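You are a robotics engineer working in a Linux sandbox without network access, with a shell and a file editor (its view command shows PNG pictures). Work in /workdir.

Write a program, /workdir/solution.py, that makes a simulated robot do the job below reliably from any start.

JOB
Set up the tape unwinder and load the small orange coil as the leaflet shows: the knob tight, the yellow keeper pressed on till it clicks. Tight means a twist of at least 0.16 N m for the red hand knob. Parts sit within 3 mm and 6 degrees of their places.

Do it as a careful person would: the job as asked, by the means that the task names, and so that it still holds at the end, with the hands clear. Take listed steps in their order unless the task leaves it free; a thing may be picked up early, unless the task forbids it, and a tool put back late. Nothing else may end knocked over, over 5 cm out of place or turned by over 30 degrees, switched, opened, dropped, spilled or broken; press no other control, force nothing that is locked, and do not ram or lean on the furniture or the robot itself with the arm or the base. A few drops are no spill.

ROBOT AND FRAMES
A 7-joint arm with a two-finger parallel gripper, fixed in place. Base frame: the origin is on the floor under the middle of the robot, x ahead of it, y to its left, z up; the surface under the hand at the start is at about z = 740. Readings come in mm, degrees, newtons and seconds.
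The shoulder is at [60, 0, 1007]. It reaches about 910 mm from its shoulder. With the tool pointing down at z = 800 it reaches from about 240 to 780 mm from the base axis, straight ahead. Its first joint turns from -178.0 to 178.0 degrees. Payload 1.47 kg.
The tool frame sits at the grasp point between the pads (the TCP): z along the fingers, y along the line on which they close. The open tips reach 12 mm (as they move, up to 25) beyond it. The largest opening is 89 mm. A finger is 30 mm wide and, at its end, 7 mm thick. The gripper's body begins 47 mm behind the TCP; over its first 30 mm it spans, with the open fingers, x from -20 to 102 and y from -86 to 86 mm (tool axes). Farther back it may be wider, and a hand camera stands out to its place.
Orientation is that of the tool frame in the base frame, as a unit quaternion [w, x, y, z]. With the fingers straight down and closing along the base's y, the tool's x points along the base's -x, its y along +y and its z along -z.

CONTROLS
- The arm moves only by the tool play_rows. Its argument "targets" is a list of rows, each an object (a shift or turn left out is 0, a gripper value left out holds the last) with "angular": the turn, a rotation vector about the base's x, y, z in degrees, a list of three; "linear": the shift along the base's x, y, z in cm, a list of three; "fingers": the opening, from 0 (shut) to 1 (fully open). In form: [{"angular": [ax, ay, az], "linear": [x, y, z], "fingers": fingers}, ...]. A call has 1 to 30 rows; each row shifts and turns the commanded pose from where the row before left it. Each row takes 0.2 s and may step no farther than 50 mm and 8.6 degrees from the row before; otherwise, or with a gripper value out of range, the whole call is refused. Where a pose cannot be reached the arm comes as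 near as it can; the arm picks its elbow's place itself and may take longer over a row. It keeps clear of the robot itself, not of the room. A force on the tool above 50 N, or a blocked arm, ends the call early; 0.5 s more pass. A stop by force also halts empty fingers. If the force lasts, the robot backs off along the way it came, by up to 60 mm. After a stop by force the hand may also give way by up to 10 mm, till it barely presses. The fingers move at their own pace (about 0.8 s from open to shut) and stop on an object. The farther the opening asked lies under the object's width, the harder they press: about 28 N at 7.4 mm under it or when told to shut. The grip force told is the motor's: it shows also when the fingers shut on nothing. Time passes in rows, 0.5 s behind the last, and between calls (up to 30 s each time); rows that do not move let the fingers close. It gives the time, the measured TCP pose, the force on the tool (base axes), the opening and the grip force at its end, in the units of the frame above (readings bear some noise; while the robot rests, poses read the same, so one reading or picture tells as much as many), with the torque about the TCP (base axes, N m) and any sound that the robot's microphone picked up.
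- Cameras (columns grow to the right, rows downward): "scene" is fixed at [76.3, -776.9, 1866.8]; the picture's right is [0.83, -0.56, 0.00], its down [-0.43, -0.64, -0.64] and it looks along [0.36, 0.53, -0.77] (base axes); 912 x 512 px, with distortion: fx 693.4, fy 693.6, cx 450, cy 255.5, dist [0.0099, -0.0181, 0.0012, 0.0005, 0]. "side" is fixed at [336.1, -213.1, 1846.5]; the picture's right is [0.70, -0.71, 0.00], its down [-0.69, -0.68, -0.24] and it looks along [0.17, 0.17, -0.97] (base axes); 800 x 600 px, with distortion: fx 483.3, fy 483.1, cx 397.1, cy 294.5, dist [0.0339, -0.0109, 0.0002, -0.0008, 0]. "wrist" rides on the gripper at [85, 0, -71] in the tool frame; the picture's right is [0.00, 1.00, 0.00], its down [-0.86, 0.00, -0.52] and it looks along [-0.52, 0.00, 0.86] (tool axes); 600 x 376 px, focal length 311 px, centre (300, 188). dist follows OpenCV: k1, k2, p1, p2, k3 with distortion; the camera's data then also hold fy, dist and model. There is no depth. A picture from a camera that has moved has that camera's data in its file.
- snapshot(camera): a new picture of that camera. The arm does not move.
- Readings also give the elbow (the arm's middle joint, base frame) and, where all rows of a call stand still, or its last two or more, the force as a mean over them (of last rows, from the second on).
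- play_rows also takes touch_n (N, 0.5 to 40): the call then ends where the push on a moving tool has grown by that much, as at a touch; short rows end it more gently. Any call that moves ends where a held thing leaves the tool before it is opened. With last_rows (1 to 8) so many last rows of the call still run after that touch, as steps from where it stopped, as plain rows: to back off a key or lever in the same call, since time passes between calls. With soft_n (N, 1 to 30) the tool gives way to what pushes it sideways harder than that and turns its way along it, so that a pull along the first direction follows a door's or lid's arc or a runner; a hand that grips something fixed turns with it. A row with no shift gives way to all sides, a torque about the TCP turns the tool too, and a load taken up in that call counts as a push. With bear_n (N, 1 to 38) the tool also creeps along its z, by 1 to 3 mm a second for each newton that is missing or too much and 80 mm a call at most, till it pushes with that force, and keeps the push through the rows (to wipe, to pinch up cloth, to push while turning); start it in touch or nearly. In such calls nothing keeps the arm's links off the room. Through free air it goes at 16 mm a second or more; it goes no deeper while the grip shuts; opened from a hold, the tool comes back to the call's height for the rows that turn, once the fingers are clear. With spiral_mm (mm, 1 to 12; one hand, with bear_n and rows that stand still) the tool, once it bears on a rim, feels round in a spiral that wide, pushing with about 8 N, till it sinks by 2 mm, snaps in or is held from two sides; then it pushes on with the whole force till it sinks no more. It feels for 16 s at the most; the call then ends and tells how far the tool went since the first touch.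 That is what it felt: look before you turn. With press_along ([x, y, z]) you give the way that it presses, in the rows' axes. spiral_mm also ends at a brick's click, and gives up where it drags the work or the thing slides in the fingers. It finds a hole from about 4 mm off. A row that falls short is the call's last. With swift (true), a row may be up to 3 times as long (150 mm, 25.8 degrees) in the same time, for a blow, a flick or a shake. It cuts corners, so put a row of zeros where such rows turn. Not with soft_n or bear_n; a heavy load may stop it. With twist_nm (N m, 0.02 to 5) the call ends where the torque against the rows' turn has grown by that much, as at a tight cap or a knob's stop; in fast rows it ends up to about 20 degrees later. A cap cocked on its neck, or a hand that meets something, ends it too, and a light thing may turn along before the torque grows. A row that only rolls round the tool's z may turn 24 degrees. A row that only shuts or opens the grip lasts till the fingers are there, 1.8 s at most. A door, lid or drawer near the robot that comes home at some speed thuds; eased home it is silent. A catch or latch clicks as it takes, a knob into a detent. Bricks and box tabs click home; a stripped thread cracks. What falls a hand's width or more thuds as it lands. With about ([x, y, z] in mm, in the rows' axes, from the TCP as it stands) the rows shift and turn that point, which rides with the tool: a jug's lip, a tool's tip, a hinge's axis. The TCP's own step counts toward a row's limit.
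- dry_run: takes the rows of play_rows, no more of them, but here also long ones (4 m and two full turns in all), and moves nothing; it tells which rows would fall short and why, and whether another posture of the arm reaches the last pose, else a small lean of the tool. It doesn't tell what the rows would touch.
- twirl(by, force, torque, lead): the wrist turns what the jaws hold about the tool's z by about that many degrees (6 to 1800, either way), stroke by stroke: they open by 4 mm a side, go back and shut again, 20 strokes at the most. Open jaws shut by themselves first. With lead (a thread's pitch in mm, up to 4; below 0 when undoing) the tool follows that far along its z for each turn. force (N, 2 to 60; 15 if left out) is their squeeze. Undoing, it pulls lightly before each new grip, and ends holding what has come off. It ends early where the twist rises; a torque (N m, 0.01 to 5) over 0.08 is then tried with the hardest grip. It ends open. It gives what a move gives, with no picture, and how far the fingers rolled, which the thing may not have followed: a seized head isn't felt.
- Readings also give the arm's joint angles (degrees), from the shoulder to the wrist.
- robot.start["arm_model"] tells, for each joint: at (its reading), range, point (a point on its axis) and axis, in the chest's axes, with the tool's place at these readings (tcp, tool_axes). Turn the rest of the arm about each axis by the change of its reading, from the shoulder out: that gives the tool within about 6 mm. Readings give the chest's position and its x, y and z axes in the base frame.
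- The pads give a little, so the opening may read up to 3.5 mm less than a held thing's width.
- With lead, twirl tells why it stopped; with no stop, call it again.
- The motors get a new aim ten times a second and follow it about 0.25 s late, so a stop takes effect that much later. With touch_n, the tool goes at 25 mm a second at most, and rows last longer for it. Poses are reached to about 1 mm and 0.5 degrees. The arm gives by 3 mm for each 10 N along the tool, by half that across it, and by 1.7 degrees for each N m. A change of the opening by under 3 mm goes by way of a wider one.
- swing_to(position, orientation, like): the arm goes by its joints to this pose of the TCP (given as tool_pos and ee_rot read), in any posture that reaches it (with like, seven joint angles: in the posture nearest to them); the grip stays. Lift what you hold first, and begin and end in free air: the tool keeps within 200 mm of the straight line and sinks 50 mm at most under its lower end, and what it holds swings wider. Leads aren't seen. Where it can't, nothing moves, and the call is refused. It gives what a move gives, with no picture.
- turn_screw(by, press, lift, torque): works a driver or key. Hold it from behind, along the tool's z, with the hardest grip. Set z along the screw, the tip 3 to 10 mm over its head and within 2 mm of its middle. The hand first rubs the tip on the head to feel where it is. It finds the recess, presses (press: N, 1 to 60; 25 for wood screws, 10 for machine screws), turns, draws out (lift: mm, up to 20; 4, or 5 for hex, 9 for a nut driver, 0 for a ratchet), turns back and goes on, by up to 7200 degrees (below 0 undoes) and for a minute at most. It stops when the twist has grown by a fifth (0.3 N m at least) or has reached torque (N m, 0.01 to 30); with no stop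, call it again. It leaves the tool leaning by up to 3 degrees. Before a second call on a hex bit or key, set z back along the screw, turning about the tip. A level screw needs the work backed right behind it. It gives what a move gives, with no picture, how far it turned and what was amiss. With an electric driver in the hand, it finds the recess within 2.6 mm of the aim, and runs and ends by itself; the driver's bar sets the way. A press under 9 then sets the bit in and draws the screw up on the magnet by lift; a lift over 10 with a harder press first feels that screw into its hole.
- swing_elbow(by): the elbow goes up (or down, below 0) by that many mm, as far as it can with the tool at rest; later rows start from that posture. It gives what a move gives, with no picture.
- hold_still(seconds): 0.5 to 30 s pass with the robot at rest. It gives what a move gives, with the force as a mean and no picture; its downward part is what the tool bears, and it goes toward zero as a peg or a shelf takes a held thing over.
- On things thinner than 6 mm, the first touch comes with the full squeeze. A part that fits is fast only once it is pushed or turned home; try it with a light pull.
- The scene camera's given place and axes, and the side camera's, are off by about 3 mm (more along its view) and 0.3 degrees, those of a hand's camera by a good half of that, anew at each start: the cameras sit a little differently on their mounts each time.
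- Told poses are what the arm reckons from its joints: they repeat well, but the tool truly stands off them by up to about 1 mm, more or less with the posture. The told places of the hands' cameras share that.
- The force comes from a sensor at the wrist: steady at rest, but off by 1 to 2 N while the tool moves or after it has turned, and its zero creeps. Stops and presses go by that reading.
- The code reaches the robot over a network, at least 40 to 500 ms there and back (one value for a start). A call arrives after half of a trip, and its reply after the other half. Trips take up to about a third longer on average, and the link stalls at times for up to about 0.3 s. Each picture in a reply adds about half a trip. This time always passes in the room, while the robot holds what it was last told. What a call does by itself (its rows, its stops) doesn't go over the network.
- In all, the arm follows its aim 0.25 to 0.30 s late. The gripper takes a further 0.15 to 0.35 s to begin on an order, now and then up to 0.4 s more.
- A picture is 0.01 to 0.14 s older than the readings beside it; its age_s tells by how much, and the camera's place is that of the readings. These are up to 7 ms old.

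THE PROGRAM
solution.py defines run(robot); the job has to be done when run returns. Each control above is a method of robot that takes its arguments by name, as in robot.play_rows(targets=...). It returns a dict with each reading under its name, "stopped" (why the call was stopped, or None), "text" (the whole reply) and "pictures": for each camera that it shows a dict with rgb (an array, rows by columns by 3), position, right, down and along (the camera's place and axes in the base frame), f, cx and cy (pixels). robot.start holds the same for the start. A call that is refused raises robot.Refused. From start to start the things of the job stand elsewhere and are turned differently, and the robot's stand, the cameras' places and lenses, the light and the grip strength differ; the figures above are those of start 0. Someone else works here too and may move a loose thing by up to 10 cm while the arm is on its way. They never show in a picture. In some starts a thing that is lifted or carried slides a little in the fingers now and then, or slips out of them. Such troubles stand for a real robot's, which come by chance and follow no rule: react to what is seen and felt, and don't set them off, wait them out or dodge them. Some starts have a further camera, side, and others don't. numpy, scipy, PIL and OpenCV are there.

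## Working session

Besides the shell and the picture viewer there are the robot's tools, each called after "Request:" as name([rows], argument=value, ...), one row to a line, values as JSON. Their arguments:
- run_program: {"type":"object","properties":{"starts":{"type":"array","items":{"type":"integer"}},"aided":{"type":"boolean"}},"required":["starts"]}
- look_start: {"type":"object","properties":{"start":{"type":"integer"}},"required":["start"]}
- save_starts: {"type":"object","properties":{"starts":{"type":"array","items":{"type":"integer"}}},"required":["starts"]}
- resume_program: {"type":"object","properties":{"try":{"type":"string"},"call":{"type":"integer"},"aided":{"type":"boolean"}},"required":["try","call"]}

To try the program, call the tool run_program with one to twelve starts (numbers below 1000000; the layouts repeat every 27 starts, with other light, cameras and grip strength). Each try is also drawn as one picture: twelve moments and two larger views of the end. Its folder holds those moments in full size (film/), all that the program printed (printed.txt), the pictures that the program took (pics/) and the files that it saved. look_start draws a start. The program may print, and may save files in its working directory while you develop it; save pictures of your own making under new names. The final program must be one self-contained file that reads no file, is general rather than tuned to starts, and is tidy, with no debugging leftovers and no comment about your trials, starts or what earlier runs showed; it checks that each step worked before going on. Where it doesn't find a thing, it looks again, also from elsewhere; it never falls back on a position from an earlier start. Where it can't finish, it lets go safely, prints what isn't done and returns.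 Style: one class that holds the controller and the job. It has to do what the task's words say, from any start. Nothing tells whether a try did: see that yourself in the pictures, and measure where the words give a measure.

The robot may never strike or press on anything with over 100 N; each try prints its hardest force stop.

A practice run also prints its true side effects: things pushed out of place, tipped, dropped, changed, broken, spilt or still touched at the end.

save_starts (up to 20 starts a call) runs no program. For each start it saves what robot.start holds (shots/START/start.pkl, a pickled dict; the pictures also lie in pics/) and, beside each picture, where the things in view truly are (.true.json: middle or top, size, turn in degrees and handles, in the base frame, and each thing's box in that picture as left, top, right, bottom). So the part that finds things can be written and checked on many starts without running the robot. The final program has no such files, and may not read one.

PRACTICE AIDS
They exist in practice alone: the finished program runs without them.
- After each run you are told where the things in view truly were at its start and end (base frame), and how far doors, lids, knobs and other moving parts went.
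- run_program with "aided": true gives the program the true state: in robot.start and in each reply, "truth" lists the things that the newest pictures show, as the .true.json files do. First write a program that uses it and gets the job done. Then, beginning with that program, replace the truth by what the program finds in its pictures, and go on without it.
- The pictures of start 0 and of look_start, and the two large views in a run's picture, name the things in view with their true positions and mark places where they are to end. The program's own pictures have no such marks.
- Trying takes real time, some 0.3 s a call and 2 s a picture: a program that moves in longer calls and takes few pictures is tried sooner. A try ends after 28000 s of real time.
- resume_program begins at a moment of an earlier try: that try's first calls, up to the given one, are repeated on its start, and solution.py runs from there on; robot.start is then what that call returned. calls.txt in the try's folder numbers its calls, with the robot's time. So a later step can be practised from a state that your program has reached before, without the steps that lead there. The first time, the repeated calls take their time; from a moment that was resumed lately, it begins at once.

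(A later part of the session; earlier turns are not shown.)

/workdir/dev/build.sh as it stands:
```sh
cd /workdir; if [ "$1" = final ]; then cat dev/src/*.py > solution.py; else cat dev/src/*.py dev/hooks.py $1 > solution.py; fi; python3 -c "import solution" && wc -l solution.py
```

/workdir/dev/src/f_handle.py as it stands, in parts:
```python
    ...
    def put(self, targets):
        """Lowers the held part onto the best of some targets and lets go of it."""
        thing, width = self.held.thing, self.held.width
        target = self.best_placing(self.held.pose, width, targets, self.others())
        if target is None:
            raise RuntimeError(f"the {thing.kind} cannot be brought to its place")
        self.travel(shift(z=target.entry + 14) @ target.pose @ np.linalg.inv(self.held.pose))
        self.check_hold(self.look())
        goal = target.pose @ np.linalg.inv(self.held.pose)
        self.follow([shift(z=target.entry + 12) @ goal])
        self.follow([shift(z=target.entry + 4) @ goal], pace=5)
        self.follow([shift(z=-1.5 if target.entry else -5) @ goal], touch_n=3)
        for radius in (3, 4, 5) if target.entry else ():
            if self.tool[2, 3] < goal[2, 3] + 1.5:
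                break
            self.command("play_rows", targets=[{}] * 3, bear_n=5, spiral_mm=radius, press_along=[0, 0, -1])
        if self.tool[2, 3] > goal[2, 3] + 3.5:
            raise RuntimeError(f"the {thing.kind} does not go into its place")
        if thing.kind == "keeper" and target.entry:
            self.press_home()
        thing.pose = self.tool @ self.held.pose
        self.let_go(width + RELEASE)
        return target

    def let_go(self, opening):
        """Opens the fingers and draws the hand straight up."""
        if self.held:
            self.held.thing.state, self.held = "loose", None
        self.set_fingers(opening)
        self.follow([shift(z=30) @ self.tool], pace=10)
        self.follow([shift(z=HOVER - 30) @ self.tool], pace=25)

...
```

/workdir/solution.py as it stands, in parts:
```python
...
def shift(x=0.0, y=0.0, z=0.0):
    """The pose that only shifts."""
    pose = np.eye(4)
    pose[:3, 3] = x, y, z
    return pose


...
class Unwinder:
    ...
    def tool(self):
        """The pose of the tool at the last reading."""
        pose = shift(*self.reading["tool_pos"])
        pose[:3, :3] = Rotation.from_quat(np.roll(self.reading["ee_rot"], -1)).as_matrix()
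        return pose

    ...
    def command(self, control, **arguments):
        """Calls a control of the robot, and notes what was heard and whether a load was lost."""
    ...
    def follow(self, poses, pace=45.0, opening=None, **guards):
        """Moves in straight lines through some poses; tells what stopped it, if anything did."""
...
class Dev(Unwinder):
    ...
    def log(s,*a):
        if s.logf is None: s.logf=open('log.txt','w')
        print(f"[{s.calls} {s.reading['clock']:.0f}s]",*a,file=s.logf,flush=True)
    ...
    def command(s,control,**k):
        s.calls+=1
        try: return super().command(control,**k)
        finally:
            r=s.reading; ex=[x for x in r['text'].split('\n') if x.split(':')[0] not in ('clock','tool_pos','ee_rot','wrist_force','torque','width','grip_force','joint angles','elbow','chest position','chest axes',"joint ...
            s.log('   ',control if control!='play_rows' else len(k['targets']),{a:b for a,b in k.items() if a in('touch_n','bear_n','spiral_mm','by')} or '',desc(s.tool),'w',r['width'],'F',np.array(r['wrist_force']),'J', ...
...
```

View /workdir/dev/z.png

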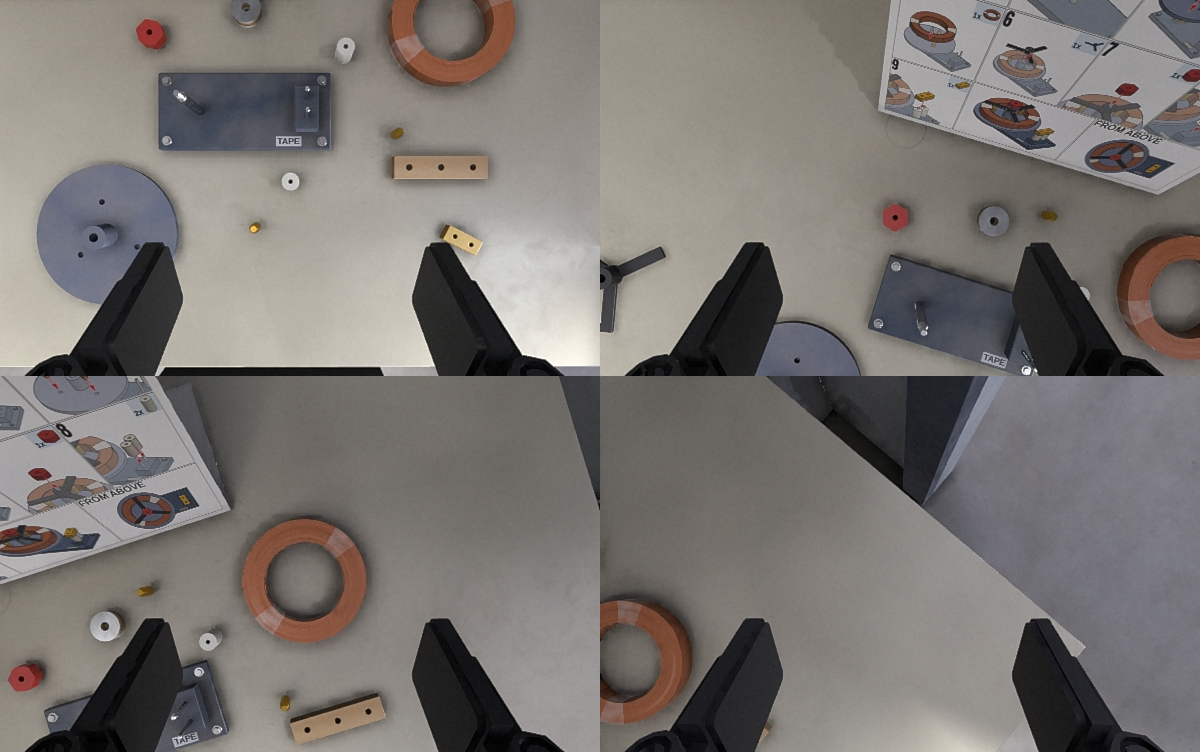

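View /workdir/start0/pics/000_scene.png

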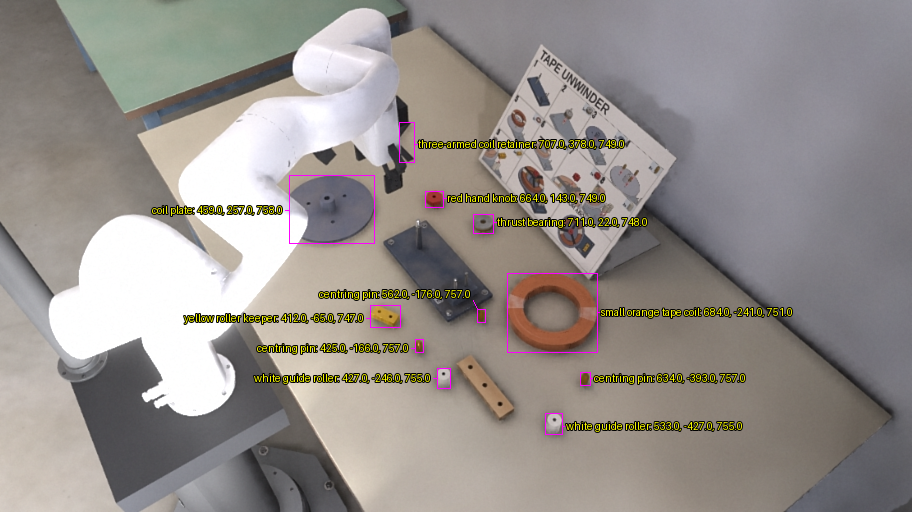

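```bash
cd /workdir/dev; python3 - <<'E'
p='src/f_handle.py'; s=open(p).read()
a=s.index('        self.follow([shift(z=-1.5 if target.entry else -5) @ goal], touch_n=3)')
b=s.index('        if thing.kind == "keeper" and target.entry:')
s=s[:a]+'''        if target.entry:
            self.insert(goal)
        else:
            self.follow([shift(z=-5) @ goal], touch_n=3)
'''+s[b:]
s=s.replace('''    def let_go(self, opening):''','''    def insert(self, goal):
        """Lowers the held part onto its seat, feeling for the way where it meets a rim."""
        for radius, push in ((3, 3), (4, 6), (5, 6), (5, 8), (0, 8)):
            self.follow([shift(z=-1.5) @ goal], touch_n=push)
            touch = self.tool[2, 3]
            if touch < goal[2, 3] + 1.5 or not radius:
                break
            self.command("play_rows", targets=[{}] * 3, bear_n=5, spiral_mm=radius, press_along=[0, 0, -1])
            off = ((self.tool - goal) @ self.held.pose)[:3, 3]
            if off[2] < 1.5:
                break
            if self.tool[2, 3] < touch - 2:
                goal = shift(*off[:2]) @ goal
                self.follow([shift(z=off[2]) @ goal])
            else:
                self.follow([shift(z=3) @ self.tool, shift(z=off[2] + 3) @ goal])
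        if self.tool[2, 3] > goal[2, 3] + 3.5:
            raise RuntimeError(f"the {self.held.thing.kind} does not go into its place")

    def let_go(self, opening):''')
open(p,'w').write(s)
E
cat > brief.sh <<'E'
#!/bin/sh
# brief.sh RUNPREFIX : troubles and ends
for d in /workdir/runs/$1*; do echo "== $(basename $d): $(tail -1 $d/log.txt | cut -c1-40) spirals $(grep -c spiral_mm $d/log.txt)"; grep "TROUBLE\|aside" $d/log.txt | cut -c1-150; grep -v "^Trouble\|^clock" $d/printed.txt | tail -4 | cut -c1-200; done
E
chmod +x brief.sh; sh build.sh; python3 -c "import ast;ast.parse(open('/workdir/solution.py').read())"
```

```text
1217 solution.py
```

Request:
run_program(starts=[0,2,16,6], aided=true)

```text
start 0: the program ran to its end; ended at 563 s after 248 calls; force stops 0; side effects: none; picture: runs/014_start0/film.png
truly, at the start (base frame, mm): thrust bearing middle [711.0, 22.0, 748.0], turned 94.0 degrees; coil plate middle [459.0, 257.0, 758.0], turned 163.0 degrees; centring pin middle [562.0, -176.0, 757.0], turned -145.0 degrees; centring pin middle [425.0, -166.0, 757.0], turned 95.0 degrees; centring pin middle [634.0, -393.0, 757.0], turned -138.0 degrees; small orange tape coil middle [684.0, -241.0, 751.0], turned -85.0 degrees; three-armed coil retainer middle [707.0, 378.0, 749.0], turned -59.0 degrees; white guide roller middle [427.0, -246.0, 755.0], turned -2.0 degrees; white guide roller middle [533.0, -427.0, 755.0], turned 131.0 degrees; red hand knob middle [664.0, 143.0, 749.0], turned 165.0 degrees; yellow roller keeper middle [412.0, -65.0, 747.0], turned -152.0 degrees
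truly, at the end (base frame, mm): thrust bearing middle [560.0, 40.0, 760.0], turned 94.0 degrees; coil plate middle [560.0, 40.0, 786.0], turned 149.0 degrees; centring pin middle [606.0, 40.0, 785.0], turned -131.0 degrees; centring pin middle [537.0, 81.0, 785.0], turned 110.0 degrees; centring pin middle [535.0, 0.0, 785.0], turned -87.0 degrees; small orange tape coil middle [560.0, 41.0, 787.0], turned -93.0 degrees; three-armed coil retainer middle [577.0, 40.0, 813.0], turned -90.0 degrees; white guide roller middle [572.0, -110.0, 787.0], turned 27.0 degrees; white guide roller middle [548.0, -110.0, 787.0], turned 161.0 degrees; red hand knob middle [560.0, 40.0, 832.0], turned -172.0 degrees; yellow roller keeper middle [560.0, -110.0, 810.0], turned -90.0 degrees; leaflet middle [909.0, -18.0, 873.0], turned -94.0 degrees
Trouble: the fingers did not get hold of the coil
Trouble: the fingers did not get hold of the coil
Trouble: the fingers did not get hold of the coil
Trouble: the fingers did not get hold of the coil
The unwinder is set up and loaded.
clock 563.1 pictures 49

start 2: the program ran to its end; ended at 704 s after 341 calls; force stops 0; side effects: none; picture: runs/014_start2/film.png
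truly, at the start (base frame, mm): thrust bearing middle [771.0, -317.0, 748.0], turned -115.0 degrees; coil plate middle [674.0, -19.0, 758.0], turned -32.0 degrees; centring pin middle [625.0, -242.0, 757.0], turned 67.0 degrees; centring pin middle [645.0, -295.0, 747.0], turned -93.0 degrees; centring pin middle [448.0, -410.0, 757.0], turned -163.0 degrees; small orange tape coil middle [677.0, -572.0, 751.0], turned 116.0 degrees; three-armed coil retainer middle [662.0, 305.0, 749.0], turned -158.0 degrees; white guide roller middle [557.0, -396.0, 755.0], turned -53.0 degrees; white guide roller middle [439.0, -321.0, 755.0], turned 123.0 degrees; red hand knob middle [446.0, -189.0, 749.0], turned -76.0 degrees; yellow roller keeper middle [689.0, -191.0, 747.0], turned -92.0 degrees
truly, at the end (base frame, mm): thrust bearing middle [560.0, -159.0, 760.0], turned -98.0 degrees; coil plate middle [560.0, -160.0, 786.0], turned -90.0 degrees; centring pin middle [537.0, -200.0, 785.0], turned 95.0 degrees; centring pin middle [537.0, -119.0, 785.0], turned 70.0 degrees; centring pin middle [607.0, -161.0, 785.0], turned -133.0 degrees; small orange tape coil middle [562.0, -161.0, 787.0], turned 86.0 degrees; three-armed coil retainer middle [550.0, -173.0, 813.0], turned 144.0 degrees; white guide roller middle [547.0, -310.0, 787.0], turned -9.0 degrees; white guide roller middle [573.0, -309.0, 787.0], turned 144.0 degrees; red hand knob middle [560.0, -160.0, 832.0], turned -50.0 degrees; yellow roller keeper middle [560.0, -310.0, 810.0], turned -90.0 degrees; leaflet middle [929.0, -200.0, 873.0], turned -90.0 degrees
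The unwinder is set up and loaded.
clock 704.0 pictures 66

start 16: the program ran to its end; ended at 1088 s after 423 calls; force stops 0; side effects: none; picture: runs/014_start16/film.png
truly, at the start (base frame, mm): thrust bearing middle [678.0, -326.0, 748.0], turned -84.0 degrees; coil plate middle [664.0, 23.0, 758.0], turned -18.0 degrees; centring pin middle [356.0, -292.0, 757.0], turned -31.0 degrees; centring pin middle [645.0, -296.0, 747.0], turned 92.0 degrees; centring pin middle [600.0, -375.0, 747.0], turned -1.0 degrees; small orange tape coil middle [719.0, -544.0, 751.0], turned 116.0 degrees; three-armed coil retainer middle [801.0, 275.0, 749.0], turned 40.0 degrees; white guide roller middle [468.0, -391.0, 755.0], turned 132.0 degrees; white guide roller middle [709.0, -187.0, 755.0], turned 96.0 degrees; red hand knob middle [719.0, -265.0, 749.0], turned 6.0 degrees; yellow roller keeper middle [353.0, -151.0, 747.0], turned -39.0 degrees
truly, at the end (base frame, mm): thrust bearing middle [560.0, -160.0, 760.0], turned -67.0 degrees; coil plate middle [560.0, -160.0, 786.0], turned -94.0 degrees; centring pin middle [539.0, -118.0, 785.0], turned -2.0 degrees; centring pin middle [607.0, -163.0, 785.0], turned 138.0 degrees; centring pin middle [363.0, -486.0, 757.0], turned 48.0 degrees; small orange tape coil middle [719.0, -544.0, 751.0], turned 116.0 degrees; three-armed coil retainer middle [801.0, 275.0, 749.0], turned 40.0 degrees; white guide roller middle [468.0, -391.0, 755.0], turned 132.0 degrees; white guide roller middle [709.0, -187.0, 755.0], turned 96.0 degrees; red hand knob middle [719.0, -265.0, 749.0], turned 6.0 degrees; yellow roller keeper middle [353.0, -151.0, 747.0], turned -39.0 degrees
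Trouble: there is no clear way for the hand
Trouble: there is no clear way for the hand
Trouble: the pin is not where it was
Trouble: the pin is not seen in its place
Trouble: the pin does not go into its place
Trouble: the pin is not where it was
Trouble: the pin is not where it was
Trouble: the pin does not go into its place
Trouble: the pin does not go into its place
Trouble: the pin does not go into its place
Trouble: the pin does not go into its place
Trouble: the pin does not go into its place
Trouble: the pin does not go into its place
Not done: pin, pin, coil, retainer, knob, roller, roller, keeper (the pin does not go into its place).
clock 1088.1 pictures 71

start 6: the program ran to its end; ended at 590 s after 273 calls; force stops 0; side effects: none; picture: runs/014_start6/film.png
truly, at the start (base frame, mm): thrust bearing middle [408.0, -480.0, 748.0], turned -111.0 degrees; coil plate middle [708.0, 149.0, 758.0], turned 5.0 degrees; centring pin middle [423.0, -239.0, 757.0], turned -129.0 degrees; centring pin middle [690.0, -175.0, 757.0], turned 175.0 degrees; centring pin middle [498.0, -286.0, 757.0], turned -171.0 degrees; small orange tape coil middle [687.0, -345.0, 751.0], turned 68.0 degrees; three-armed coil retainer middle [813.0, 366.0, 749.0], turned 105.0 degrees; white guide roller middle [640.0, -128.0, 755.0], turned -60.0 degrees; white guide roller middle [412.0, -293.0, 755.0], turned 143.0 degrees; red hand knob middle [398.0, -188.0, 749.0], turned -4.0 degrees; yellow roller keeper middle [712.0, -569.0, 747.0], turned 99.0 degrees
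truly, at the end (base frame, mm): thrust bearing middle [560.0, -60.0, 760.0], turned -48.0 degrees; coil plate middle [560.0, -60.0, 786.0], turned 30.0 degrees; centring pin middle [536.0, -100.0, 785.0], turned -85.0 degrees; centring pin middle [607.0, -60.0, 785.0], turned -171.0 degrees; centring pin middle [537.0, -19.0, 785.0], turned -156.0 degrees; small orange tape coil middle [561.0, -60.0, 787.0], turned 23.0 degrees; three-armed coil retainer middle [551.0, -45.0, 813.0], turned 30.0 degrees; white guide roller middle [572.0, -210.0, 787.0], turned -78.0 degrees; white guide roller middle [547.0, -210.0, 787.0], turned -171.0 degrees; red hand knob middle [560.0, -60.0, 832.0], turned 11.0 degrees; yellow roller keeper middle [560.0, -210.0, 810.0], turned 90.0 degrees; leaflet middle [924.0, -191.0, 873.0], turned -90.0 degrees
The unwinder is set up and loaded.
clock 590.5 pictures 54
```

```bash
cd /workdir; sh dev/brief.sh 014; grep -n -A14 "TAKE coil" runs/014_start0/log.txt | head -60 | cut -c1-220
```

```text
== 014_start0: [248 563s] END spirals 2
[114 214s] TROUBLE the fingers did not get hold of the coil
[122 225s] TROUBLE the fingers did not get hold of the coil
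[130 236s] TROUBLE the fingers did not get hold of the coil
[138 246s] TROUBLE the fingers did not get hold of the coil
The unwinder is set up and loaded.
== 014_start16: [423 1088s] END spirals 29
[57 108s] TAKE pin (627.3,-295.5,746.8) y-177 t90.0 aside
[57 108s] TAKE pin (627.3,-295.5,746.8) y-177 t90.0 aside
[73 132s] TAKE pin (349.7,-437.5,746.8) y-52 t90.0 aside
[90 158s] TAKE pin (599.3,-357.1,746.8) y89 t90.0 aside
[99 177s] TROUBLE there is no clear way for the hand
[100 180s] TAKE pin (600.3,-357.4,746.8) y88 t90.0 aside
[102 186s] TROUBLE the pin is not where it was
[150 265s] TROUBLE the pin is not seen in its place
[178 368s] TROUBLE the pin does not go into its place
[192 389s] TROUBLE the pin is not where it was
[195 395s] TAKE pin (356.1,-461.5,746.8) y-92 t90.0 aside
[197 401s] TROUBLE the pin is not where it was
[225 506s] TROUBLE the pin does not go into its place
[265 624s] TROUBLE the pin does not go into its place
[301 734s] TROUBLE the pin does not go into its place
[337 844s] TROUBLE the pin does not go into its place
[375 960s] TROUBLE the pin does not go into its place
[412 1074s] TROUBLE the pin does not go into its place
Not done: pin, pin, coil, retainer, knob, roller, roller, keeper (the pin does not go into its place).
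== 014_start2: [341 704s] END spirals 5
[25 51s] TAKE bearing (770.9,-317.6,740.0) y-0 t0.0 aside
[61 118s] TAKE keeper (689.6,-191.4,740.0) y-2 t0.0 aside
[78 140s] TAKE knob (446.8,-189.2,740.0) y45 t0.0 aside
[94 162s] TAKE pin (625.4,-242.0,740.0) y-0 t0.0 aside
[128 218s] TAKE pin (628.8,-294.7,746.8) y178 t90.0 aside
[128 218s] TAKE pin (628.8,-294.7,746.8) y178 t90.0 aside
[144 241s] TAKE pin (643.5,28.9,746.8) y2 t90.0 aside
[211 340s] TAKE coil (676.7,-572.0,740.0) y-23 t0.0 aside
The unwinder is set up and loaded.
== 014_start6: [273 590s] END spirals 1
[42 88s] TAKE roller (639.7,-127.9,740.0) y-0 t0.0 aside
[140 231s] TAKE retainer (827.0,369.3,740.0) y75 t0.0 aside
[234 528s] TAKE keeper (710.2,-569.1,740.0) y8 t0.0 aside
The unwinder is set up and loaded.
163:[107 202s] TAKE coil (684.0,-241.3,740.0) y-45 t0.0 seat
164-[108 206s]     14  (703.5,-172.6,841.6) y-15 t0.3 w 43.6 F [-0.2  0.1 -0.1] J [-17  47   3  69  -2  64   1] 
165-[109 206s] look 26 (703.5,-172.6,841.6) y-15 t0.3
166-[109 206s]   fit coil (8, 8, 0, 0, 0, 0) (684.1,-240.9,740.0) y-45 t0.0 d [ 0.1  0.4 -0. ] score 0.69 shown 0.86 est-true [ 0.1  0.1 -0. ] tilt 0 
167-[110 208s]     2  (703.1,-172.5,810.3) y-15 t0.3 w 43.6 F [ 0.2 -0.1  0.6] J [-16  48   2  72  -2  60   1] 
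168-[111 210s]     1 {'touch_n': 5} (702.1,-172.8,773.8) y-16 t0.4 w 43.6 F [-0.5 -0.7 -0.4] J [-17  51   2  73  -2  55   1] 
169-[112 211s]     1 {'touch_n': 5} (702.7,-172.3,767.5) y-15 t0.3 w 43.6 F [-0.1  0.7  0.3] J [-16  52   2  72  -2  56   1] 
170-[113 213s]     1  (702.7,-172.3,767.8) y-15 t0.3 w 33.1 F [-0.9  0.5  0.7] J [-16  52   2  72  -2  56   1] 
171-[114 214s]     1  (702.6,-172.3,767.8) y-15 t0.3 w 43.6 F [ 0.2  0.6 -0.4] J [-16  52   2  72  -2  56   1] 
172-[114 214s] TROUBLE the fingers did not get hold of the coil
173-[115 216s]     6  (703.1,-171.7,842.9) y-15 t0.3 w 43.6 F [ 0.1  0.7 -0.4] J [-16  47   2  69  -2  64   1] 
174:[115 216s] TAKE coil (684.1,-240.9,740.0) y-45 t0.0 seat
175-[116 218s]     4  (702.6,-172.6,842.2) y-15 t0.3 w 43.6 F [0.4 0.8 0.1] J [-16  46   2  70  -2  63   1] 
176-[117 218s] look 27 (702.6,-172.6,842.2) y-15 t0.3
177-[117 218s]   fit coil (8, 8, 0, 0, 0, 0) (685.1,-239.9,740.0) y-45 t0.0 d [ 1.  1. -0.] score 0.72 shown 0.86 est-true [ 0.1 -0.9 -0. ] tilt 0 
178-[118 219s]     2  (704.1,-171.6,809.4) y-16 t0.2 w 43.6 F [-0.2  0.8  0. ] J [-16  49   2  71  -2  60   2] 
179-[119 221s]     1 {'touch_n': 5} (703.8,-171.2,774.0) y-15 t0.4 w 43.6 F [ 0.4 -0.6  0.2] J [-16  52   2  73  -2  56   1] 
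180-[120 222s]     1 {'touch_n': 5} (704.1,-171.1,767.8) y-16 t0.4 w 43.6 F [0.1 0.3 0.2] J [-16  53   2  72  -2  56   2] 
181-[121 224s]     1  (703.8,-171.6,767.8) y-16 t0.3 w 33.1 F [-1.1 -0.5  0.7] J [-16  53   2  72  -2  56   2] 
182-[122 225s]     1  (703.9,-171.2,767.8) y-16 t0.3 w 43.9 F [ 0.3  0.1 -0.3] J [-16  53   2  72  -2  56   2] 
183-[122 225s] TROUBLE the fingers did not get hold of the coil
184-[123 227s]     6  (703.8,-171.2,842.7) y-16 t0.2 w 43.9 F [ 0.1 -0.1 -0.3] J [-16  47   2  69  -2  64   2] 
185:[123 227s] TAKE coil (685.1,-239.9,740.0) y-45 t0.0 seat
186-[124 229s]     4  (703.8,-171.3,842.5) y-15 t0.4 w 43.9 F [ 0.1 -0.1 -0.2] J [-16  47   2  69  -2  64   1] 
187-[125 229s] look 28 (703.8,-171.3,842.5) y-15 t0.4
188-[125 229s]   fit coil (8, 8, 0, 0, 0, 0) (685.8,-238.4,740.0) y-45 t0.0 d [ 0.7  1.4 -0. ] score 0.64 shown 0.86 est-true [ 0.8 -0.4 -0. ] tilt 0 
189-[126 230s]     2  (704.7,-170.3,809.5) y-15 t0.5 w 43.9 F [ 0.4  0.  -0.4] J [-16  49   2  72  -1  59   1] 
190-[127 232s]     1 {'touch_n': 5} (704.5,-169.7,773.7) y-15 t0.3 w 43.9 F [0.  0.2 0.5] J [-16  52   2  72  -2  56   1] 
191-[128 233s]     1 {'touch_n': 5} (704.6,-170.0,768.2) y-16 t0.3 w 43.9 F [-0.3 -0.3 -0.1] J [-16  53   2  71  -2  56   2] 
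192-[129 234s]     1  (704.4,-170.3,768.0) y-16 t0.3 w 33.1 F [-0.4 -0.9  0.5] J [-16  53   2  71  -2  56   2] 
193-[130 236s]     1  (704.3,-170.0,768.0) y-16 t0.3 w 43.9 F [-0.1 -0.1 -0.1] J [-16  53   2  71  -2  56   2] 
194-[130 236s] TROUBLE the fingers did not get hold of the coil
195-[131 238s]     6  (704.4,-169.9,843.1) y-16 t0.4 w 43.9 F [-0.3 -0.4  0. ] J [-16  47   2  69  -1  65   2] 
196:[131 238s] TAKE coil (685.8,-238.4,740.0) y-45 t0.0 seat
197-[132 239s]     4  (704.5,-170.4,842.6) y-15 t0.3 w 43.9 F [0.1 0.1 0.2] J [-16  46   2  70  -1  64   1] 
198-[133 239s] look 29 (704.5,-170.4,842.6) y-15 t0.3
199-[133 239s]   fit coil (8, 8, 0, 0, 0, 0) (686.2,-237.1,740.0) y-45 t0.0 d [ 0.4  1.3 -0. ] score 0.70 shown 0.88 est-true [ 0.2 -0.1 -0. ] tilt 0 
200-[134 241s]     2  (704.9,-168.5,808.9) y-15 t0.3 w 43.9 F [-0.2  0.1 -0.2] J [-16  49   1  71  -2  60   1] 
201-[135 243s]     1 {'touch_n': 5} (705.1,-168.2,773.6) y-16 t0.3 w 43.9 F [ 0.5 -0.2 -0.2] J [-16  52   2  72  -1  56   2] 
202-[136 244s]     1 {'touch_n': 5} (704.9,-169.1,768.6) y-15 t0.3 w 43.9 F [-0.6  0.1  0.4] J [-16  52   1  72  -2  56   1] 
203-[137 245s]     1  (704.7,-169.1,768.5) y-15 t0.3 w 33.1 F [-0.6  0.   0.4] J [-16  52   1  72  -2  56   1] 
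204-[138 246s]     1  (704.7,-169.1,768.5) y-15 t0.3 w 43.9 F [-0.2  0.1  0.2] J [-16  52   1  72  -2  56   1] 
205-[138 246s] TROUBLE the fingers did not get hold of the coil
206-[139 248s]     6  (704.6,-169.1,843.4) y-15 t0.3 w 43.9 F [-0.2 -0.3  0.3] J [-15  46   1  70  -1  64   1] 
207:[139 248s] TAKE coil (686.2,-237.1,740.0) y-45 t0.0 seat
208-[140 251s]     7  (687.2,-165.7,842.2) y-1 t0.2 w 43.9 F [-0.6 -0.8  0.3] J [-19  43   6  77  -5  61 -12] 
209-[141 251s] look 30 (687.2,-165.7,842.2) y-1 t0.2
210-[141 251s]   fit coil (8, 8, 0, 0, 0, 0) (686.6,-236.5,740.0) y-45 t0.0 d [ 0.5  0.6 -0. ] score 0.65 shown 0.85 est-true [ 0.6 -0.5 -0. ] tilt 0 
211-[142 252s]     2  (686.9,-165.8,809.7) y-0 t0.1 w 43.9 F [-0.3 -0.1  0.7] J [-19  45   6  78  -5  57 -12] 
212-[143 254s]     1 {'touch_n': 5} (686.7,-166.1,773.8) y-0 t0.1 w 43.9 F [-0.2 -0.3 -0.2] J [-19  48   6  79  -5  53 -12] 
213-[144 255s]     1 {'touch_n': 5} (687.0,-164.9,767.5) y-1 t0.1 w 43.9 F [ 0.2  0.2 -0.4] J [-19  49   6  79  -5  52 -11] 
214-[145 257s]     1  (687.0,-165.1,767.8) y-0 t0.0 w 32.8 F [ 0.  -0.9  0.8] J [-19  49   6  79  -5  53 -11] 
215-[146 258s]     4  (687.1,-165.1,797.5) y-0 t0.3 w 32.4 F [ 0.  -0.1 -4.3] J [-19  46   6  79  -5  55 -11] 
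216-[146 258s] took True
217-[146 258s] PUT coil
218-[147 262s]     16  (570.3,110.5,845.0) y-8 t0.3 w 32.4 F [ 0.4  0.2 -4. ] J [  2  19  11 114  -5  48  24] 
219-[148 262s] look 31 (570.3,110.5,845.0) y-8 t0.3
220-[148 262s]   fit coil (0.1, 0.1, 0.1, 0, 0, 0) (560.4,40.2,817.3) y-53 t0.0 d [ 0.  0. -0.] score 0.45 shown 0.41 est-true [ 2.4 -1.8  0.3] tilt 1 
221-[148 262s]   fit coil (8, 0.5, 8, 1, 12, 1) (560.0,40.6,817.4) y-53 t0.5 d [-0.4  0.4  0.1] score 0.62 shown 0.43 est-true [ 1.9 -1.4  0.4] tilt 1 
```

```bash
cd /workdir; L=runs/014_start2/log.txt; awk '/TAKE coil.*seat/{f=1} /TAKE roller/{f=0} f' $L | cut -c1-210 | sed 's/ J \[[^]]*\]//' | grep -v "touch_n': 5"
```

```text
[211 340s] TAKE coil (676.7,-572.0,740.0) y-23 t0.0 seat
[211 340s] took False
[211 340s] TAKE coil (676.7,-572.0,740.0) y-23 t0.0 aside
[212 346s]     22  (614.4,-608.2,846.6) y-52 t37.7 w 43.6 F [-0.1  0.5  0.1] 
[213 346s] look 44 (614.4,-608.2,846.6) y-52 t37.7
[213 346s]   fit coil (8, 8, 0, 0, 0, 0) (677.0,-572.0,740.0) y-23 t0.0 d [ 0.3  0.1 -0. ] score 0.67 shown 0.78 est-true [-0.  0. -0.] tilt 0 
[214 347s]     2  (615.1,-607.5,813.6) y-53 t38.1 w 43.6 F [-0.1  0.1 -0.3] 
[217 352s]     1  (614.9,-607.3,771.4) y-53 t37.7 w 32.8 F [0.2 0.3 1.7] 
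[218 354s]     4  (615.0,-606.7,801.1) y-52 t37.9 w 32.8 F [ 0.6  0.4 -3.5] 
[218 354s] took True
[218 354s] PUT coil
[219 359s]     25  (234.5,-361.3,786.6) y-58 t37.9 w 32.8 F [ 0.3  0.  -3.6] 
[220 361s]     swing_elbow {'by': 150} (235.0,-360.5,785.9) y-58 t37.7 w 32.8 F [ 0.3 -0.3 -3.9] out of reach, approached as far as the arm can: row 1
[221 361s] look 45 (235.0,-360.5,785.9) y-58 t37.7
[221 361s]   fit coil (0.1, 0.1, 0.1, 0, 0, 0) (300.1,-331.0,754.6) y-28 t0.0 d [-0. -0. -0.] score 0.34 shown 0.44 est-true [ 3.1 -1.   0.6] tilt 0 
[221 361s]   fit coil (8, 0.5, 8, 1, 12, 1) (299.3,-330.1,752.4) y-28 t0.8 d [-0.8  0.9 -2.2] score 0.77 shown 0.45 est-true [ 2.3 -0.3 -1.6] tilt 0 
[222 362s]     1  (235.6,-360.1,786.2) y-57 t38.7 w 32.8 F [ 0.5  0.3 -4.1] 
[223 363s]     2  (235.4,-359.6,777.8) y-57 t38.9 w 32.8 F [ 0.7  0.1 -3.5] 
[224 364s]     1 {'touch_n': 3} (235.9,-360.6,773.2) y-57 t38.8 w 32.8 F [-0.4  0.4 -3.7] stopped in row 1: the force on the tool changed by as much as was asked; the commanded p
[225 365s]     1  (236.6,-359.9,773.6) y-57 t38.8 w 38.4 F [-0.1  0.2 -0.1] 
[226 366s]     4  (235.6,-360.3,803.7) y-57 t38.9 w 38.4 F [-0.3  0.3 -0.3] 
[227 368s]     2  (235.5,-360.2,848.9) y-57 t38.9 w 38.4 F [0.  0.1 0.2] 
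[227 368s] put at (300.0,-330.0,740.0) y-28 t0.0 50
[228 368s] look 46 (235.5,-360.2,848.9) y-57 t38.9
[228 368s]   fit coil (8, 8, 0, 0, 0, 0) (298.6,-330.7,740.0) y-28 t0.0 d [-1.6 -0.1 -0. ] score 0.71 shown 0.77 est-true [ 0.6 -0.7 -0. ] tilt 0 
[228 368s] TAKE coil (298.6,-330.7,740.0) y-28 t0.0 seat
[229 372s]     16  (332.2,-268.2,841.9) y-28 t0.5 w 44.5 F [-0.3  0.   0.2] 
[230 372s] look 47 (332.2,-268.2,841.9) y-28 t0.5
[230 372s]   fit coil (8, 8, 0, 0, 0, 0) (298.7,-330.5,740.0) y-28 t0.0 d [ 0.2  0.2 -0. ] score 0.60 shown 0.84 est-true [ 0.7 -0.5 -0. ] tilt 0 
[231 373s]     2  (331.7,-267.5,810.2) y-28 t0.0 w 44.5 F [-0.3 -0.4  0.5] 
[234 378s]     1  (331.5,-267.7,767.9) y-28 t0.1 w 32.8 F [0.4 0.2 0. ] 
[235 380s]     4  (331.9,-267.1,797.3) y-28 t0.2 w 32.8 F [-0.1  0.5 -3.6] 
[235 380s] took True
[235 380s] PUT coil
[236 384s]     17  (617.4,-118.0,844.3) y-54 t0.4 w 32.8 F [-0.1  0.  -4.4] 
[237 384s] look 48 (617.4,-118.0,844.3) y-54 t0.4
[237 384s]   fit coil (0.1, 0.1, 0.1, 0, 0, 0) (560.3,-160.3,816.6) y-54 t0.0 d [-0.  0.  0.] score 0.26 shown 0.41 est-true [ 0.3 -1.2  0.6] tilt 0 
[237 384s]   fit coil (8, 0.5, 8, 1, 12, 1) (558.4,-157.9,814.3) y-54 t0.0 d [-1.9  2.5 -2.4] score 0.76 shown 0.43 est-true [-1.6  1.  -1.7] tilt 0 
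[238 385s]     1  (620.2,-120.3,845.4) y-53 t0.7 w 32.8 F [ 0.1  0.  -4. ] 
[239 386s]     2  (619.3,-120.0,835.8) y-54 t0.6 w 32.8 F [ 0.1  0.4 -4.1] 
[240 388s]     1 {'touch_n': 3} (619.7,-120.1,804.8) y-54 t1.2 w 32.8 F [-0.3 -0.1 -4.3] 
[241 389s]     1  (619.7,-120.0,804.9) y-54 t1.2 w 38.4 F [-0.3 -0.2  0. ] 
[242 390s]     4  (618.6,-119.9,835.0) y-54 t1.2 w 38.4 F [0.1 0.1 0.1] 
[243 391s]     2  (619.0,-119.8,879.6) y-54 t1.1 w 38.4 F [ 0.2  0.3 -0.5] 
[243 391s] put at (560.5,-160.2,776.0) y-54 t0.0 44
[244 391s] look 49 (619.0,-119.8,879.6) y-54 t1.1
[244 391s]   fit coil (1, 1, 5, 0, 0, 0) (560.8,-160.7,773.6) y-54 t0.0 d [ 0.3 -0.5 -2.4] score 0.68 shown 0.73 est-true [-1.2  0.3 -2.4] tilt 0 
[244 391s] TAKE retainer (655.7,320.3,740.0) y52 t0.0 seat
[245 397s]     22  (655.9,320.2,846.2) y37 t0.0 w 44.5 F [-0.4  0.  -0.1] 
[246 397s] look 50 (655.9,320.2,846.2) y37 t0.0
[246 397s]   fit retainer (8, 8, 0, 0, 0, np.float64(8.888361340708652)) (655.9,320.8,740.0) y52 t0.0 d [ 0.2  0.5 -0. ] score 0.77 shown 0.96 est-true [ 4.4 29.3 -0. ] tilt 0 
[247 398s]     2  (656.1,320.7,812.6) y37 t0.0 w 44.5 F [-0.5 -0.1 -0.1] 
[250 402s]     1  (656.2,320.2,770.9) y37 t0.1 w 28.9 F [ 0.2 -0.2  0.6] 
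[251 404s]     4  (656.0,320.7,800.5) y37 t0.0 w 28.9 F [ 0.1  0.  -0.5] 
[251 404s] took True
[251 404s] PUT retainer
[252 409s]     23  (560.0,-160.3,882.5) y-16 t0.4 w 28.9 F [ 0.3 -0.2 -0.2] 
[253 409s] look 51 (560.0,-160.3,882.5) y-16 t0.4
[253 409s]   fit retainer (0.1, 0.1, 0.1, 0, 0, 0) (560.2,-160.6,851.5) y-1 t0.4 d [ 0.2 -0.  -0.1] score 0.61 shown 0.64 est-true [25.3 14.2 -0.6] tilt 0 
[253 409s]   fit retainer (8, 0.5, 8, 1, 12, 1) (560.3,-160.4,851.5) y-1 t0.7 d [ 0.3  0.2 -0.1] score 0.69 shown 0.64 est-true [25.4 14.2 -0.7] tilt 0 
[254 410s]     1  (560.5,-160.2,881.7) y-15 t0.4 w 28.9 F [ 0.2 -0.1 -0.1] 
[255 411s]     2  (560.4,-160.6,872.2) y-16 t0.4 w 28.9 F [0.2 0.1 0. ] 
[256 413s]     1 {'touch_n': 3} (560.2,-160.4,852.1) y-15 t0.3 w 28.9 F [ 0.  -0.4 -0.4] stopped in row 1: the force on the tool changed by as much as was asked; the commanded po
[257 420s]     3 {'bear_n': 5, 'spiral_mm': 3} (558.6,-159.1,834.8) y-16 t0.4 w 27.9 F [ 0.4 -0.1  0.9] the tool went since the first touch: [-1.7, 0.6, 0.0] stopped in row 3: it
[258 421s]     1  (558.6,-159.2,834.7) y-16 t0.4 w 38.0 F [0.2 0.1 0.1] 
[259 422s]     4  (559.0,-159.4,865.0) y-16 t0.4 w 38.0 F [ 0.  -0.1  0.2] 
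[260 423s]     2  (558.6,-159.1,909.8) y-16 t0.4 w 38.0 F [ 0.1 -0.1 -0.3] 
[260 423s] put at (560.5,-160.2,804.0) y-1 t0.0 15
[261 423s] look 52 (558.6,-159.1,909.8) y-16 t0.4
[261 423s]   fit retainer (1, 1, 5, 0, 0, 8) (560.0,-159.8,802.7) y-6 t0.0 d [-0.5  0.4 -1.3] score 0.68 shown 0.94 est-true [27.  11.3 -1.3] tilt 0 
[261 423s] TAKE knob (359.7,-480.3,740.0) y8 t0.0 seat
[262 428s]     17  (359.6,-480.4,844.1) y-52 t0.1 w 51.2 F [ 0.  -0.1  0.2] 
[263 428s] look 53 (359.6,-480.4,844.1) y-52 t0.1
[263 428s]   fit knob (8, 8, 0, 0, 0, 20) (359.3,-479.9,740.0) y7 t0.0 d [-0.3  0.4 -0. ] score 0.78 shown 1.00 est-true [ 0.3  0.1 -0. ] tilt 0 
[264 429s]     2  (360.2,-480.4,811.2) y-53 t0.3 w 51.2 F [-0.3 -0.3  0.2] 
[267 434s]     1  (358.8,-479.8,769.2) y-52 t0.2 w 37.2 F [ 0.  -0.1  0. ] 
[268 435s]     4  (359.2,-480.1,798.7) y-52 t0.2 w 37.2 F [ 0.2 -0.1 -0.3] 
[268 435s] took True
[268 435s] PUT knob
[269 440s]     19  (560.1,-159.5,881.2) y0 t0.1 w 37.2 F [ 0.2  0.1 -0.6] 
[270 440s] look 54 (560.1,-159.5,881.2) y0 t0.1
[270 440s]   fit knob (0.1, 0.1, 0.1, 0, 0, 0) (560.4,-159.7,852.1) y60 t0.7 d [-0.1 -0.   0.1] score 0.60 shown 1.00 est-true [0.4 0.4 0.1] tilt 0 
[270 440s]   fit knob (8, 0.5, 8, 1, 12, 1) (560.9,-159.8,852.6) y59 t1.0 d [ 0.4 -0.1  0.6] score 0.64 shown 1.00 est-true [0.8 0.2 0.6] tilt 0 
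[271 440s]     1  (559.9,-161.2,880.2) y0 t0.6 w 37.2 F [ 0.1  0.1 -0.3] 
[272 442s]     2  (560.1,-159.8,871.0) y0 t0.1 w 37.2 F [-0.1 -0.4 -0.3] 
[273 443s]     1 {'touch_n': 3} (560.8,-159.6,859.2) y0 t0.4 w 37.2 F [0.  0.3 0.9] stopped in row 1: the force on the tool changed by as much as was asked; the commanded pose no
[274 444s]     1  (560.8,-159.6,859.2) y0 t0.4 w 45.2 F [0.1 0.5 0. ] 
[275 445s]     4  (559.8,-159.5,889.8) y0 t0.4 w 45.2 F [0. 0. 0.] 
[276 446s]     2  (559.7,-159.4,934.2) y0 t0.4 w 45.2 F [-0.2  0.1 -0.3] 
[276 446s] put at (560.5,-160.2,830.0) y60 t0.0 2
[277 446s] look 55 (559.7,-159.4,934.2) y0 t0.4
[277 446s]   fit knob (1, 1, 5, 0, 0, 8) (560.6,-159.8,830.8) y61 t0.0 d [0.  0.4 0.8] score 0.77 shown 1.00 est-true [0.6 0.2 0.8] tilt 0 
[278 448s]     5  (561.4,-161.1,898.0) y1 t0.4 w 52.0 F [ 0.1 -0.2 -0.3] 
[279 450s]     3  (559.7,-159.9,870.4) y0 t0.2 w 52.0 F [0.3 0.1 0.3] 
[281 507s]     twirl {'by': 900} (560.4,-159.6,855.6) y-180 t0.5 w 55.2 F [-0.1 -0.3  0.2] fingers rolled: 900.0 strokes: 6
[282 572s]     twirl {'by': 900} (560.3,-159.9,854.3) y-180 t0.3 w 55.2 F [0.  0.  0.5] fingers rolled: 900.0 strokes: 6
[283 609s]     twirl {'by': 900} (560.0,-160.2,853.5) y-123 t0.3 w 55.2 F [0.3 0.  0.2] fingers rolled: 340.0 strokes: 4 stopped: the twist at the wrist rose to the torque asked 
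[284 610s]     1  (560.0,-160.2,853.5) y-123 t0.3 w 55.2 F [ 0.2 -0.3  0.1] 
[285 611s]     4  (560.8,-160.0,883.7) y-123 t0.3 w 55.2 F [0.4 0.  0.1] 
[286 612s]     2  (559.9,-160.3,928.6) y-123 t0.3 w 55.2 F [0.1 0.2 0.1] 
[287 612s] look 56 (559.9,-160.3,928.6) y-123 t0.3
[287 612s]   fit knob (1, 1, 5, 0, 0, 8) (560.3,-160.2,823.1) y67 t0.0 d [-0.3 -0.   0.6] score 0.76 shown 1.00 est-true [ 0.3 -0.2  0.1] tilt 0 
```

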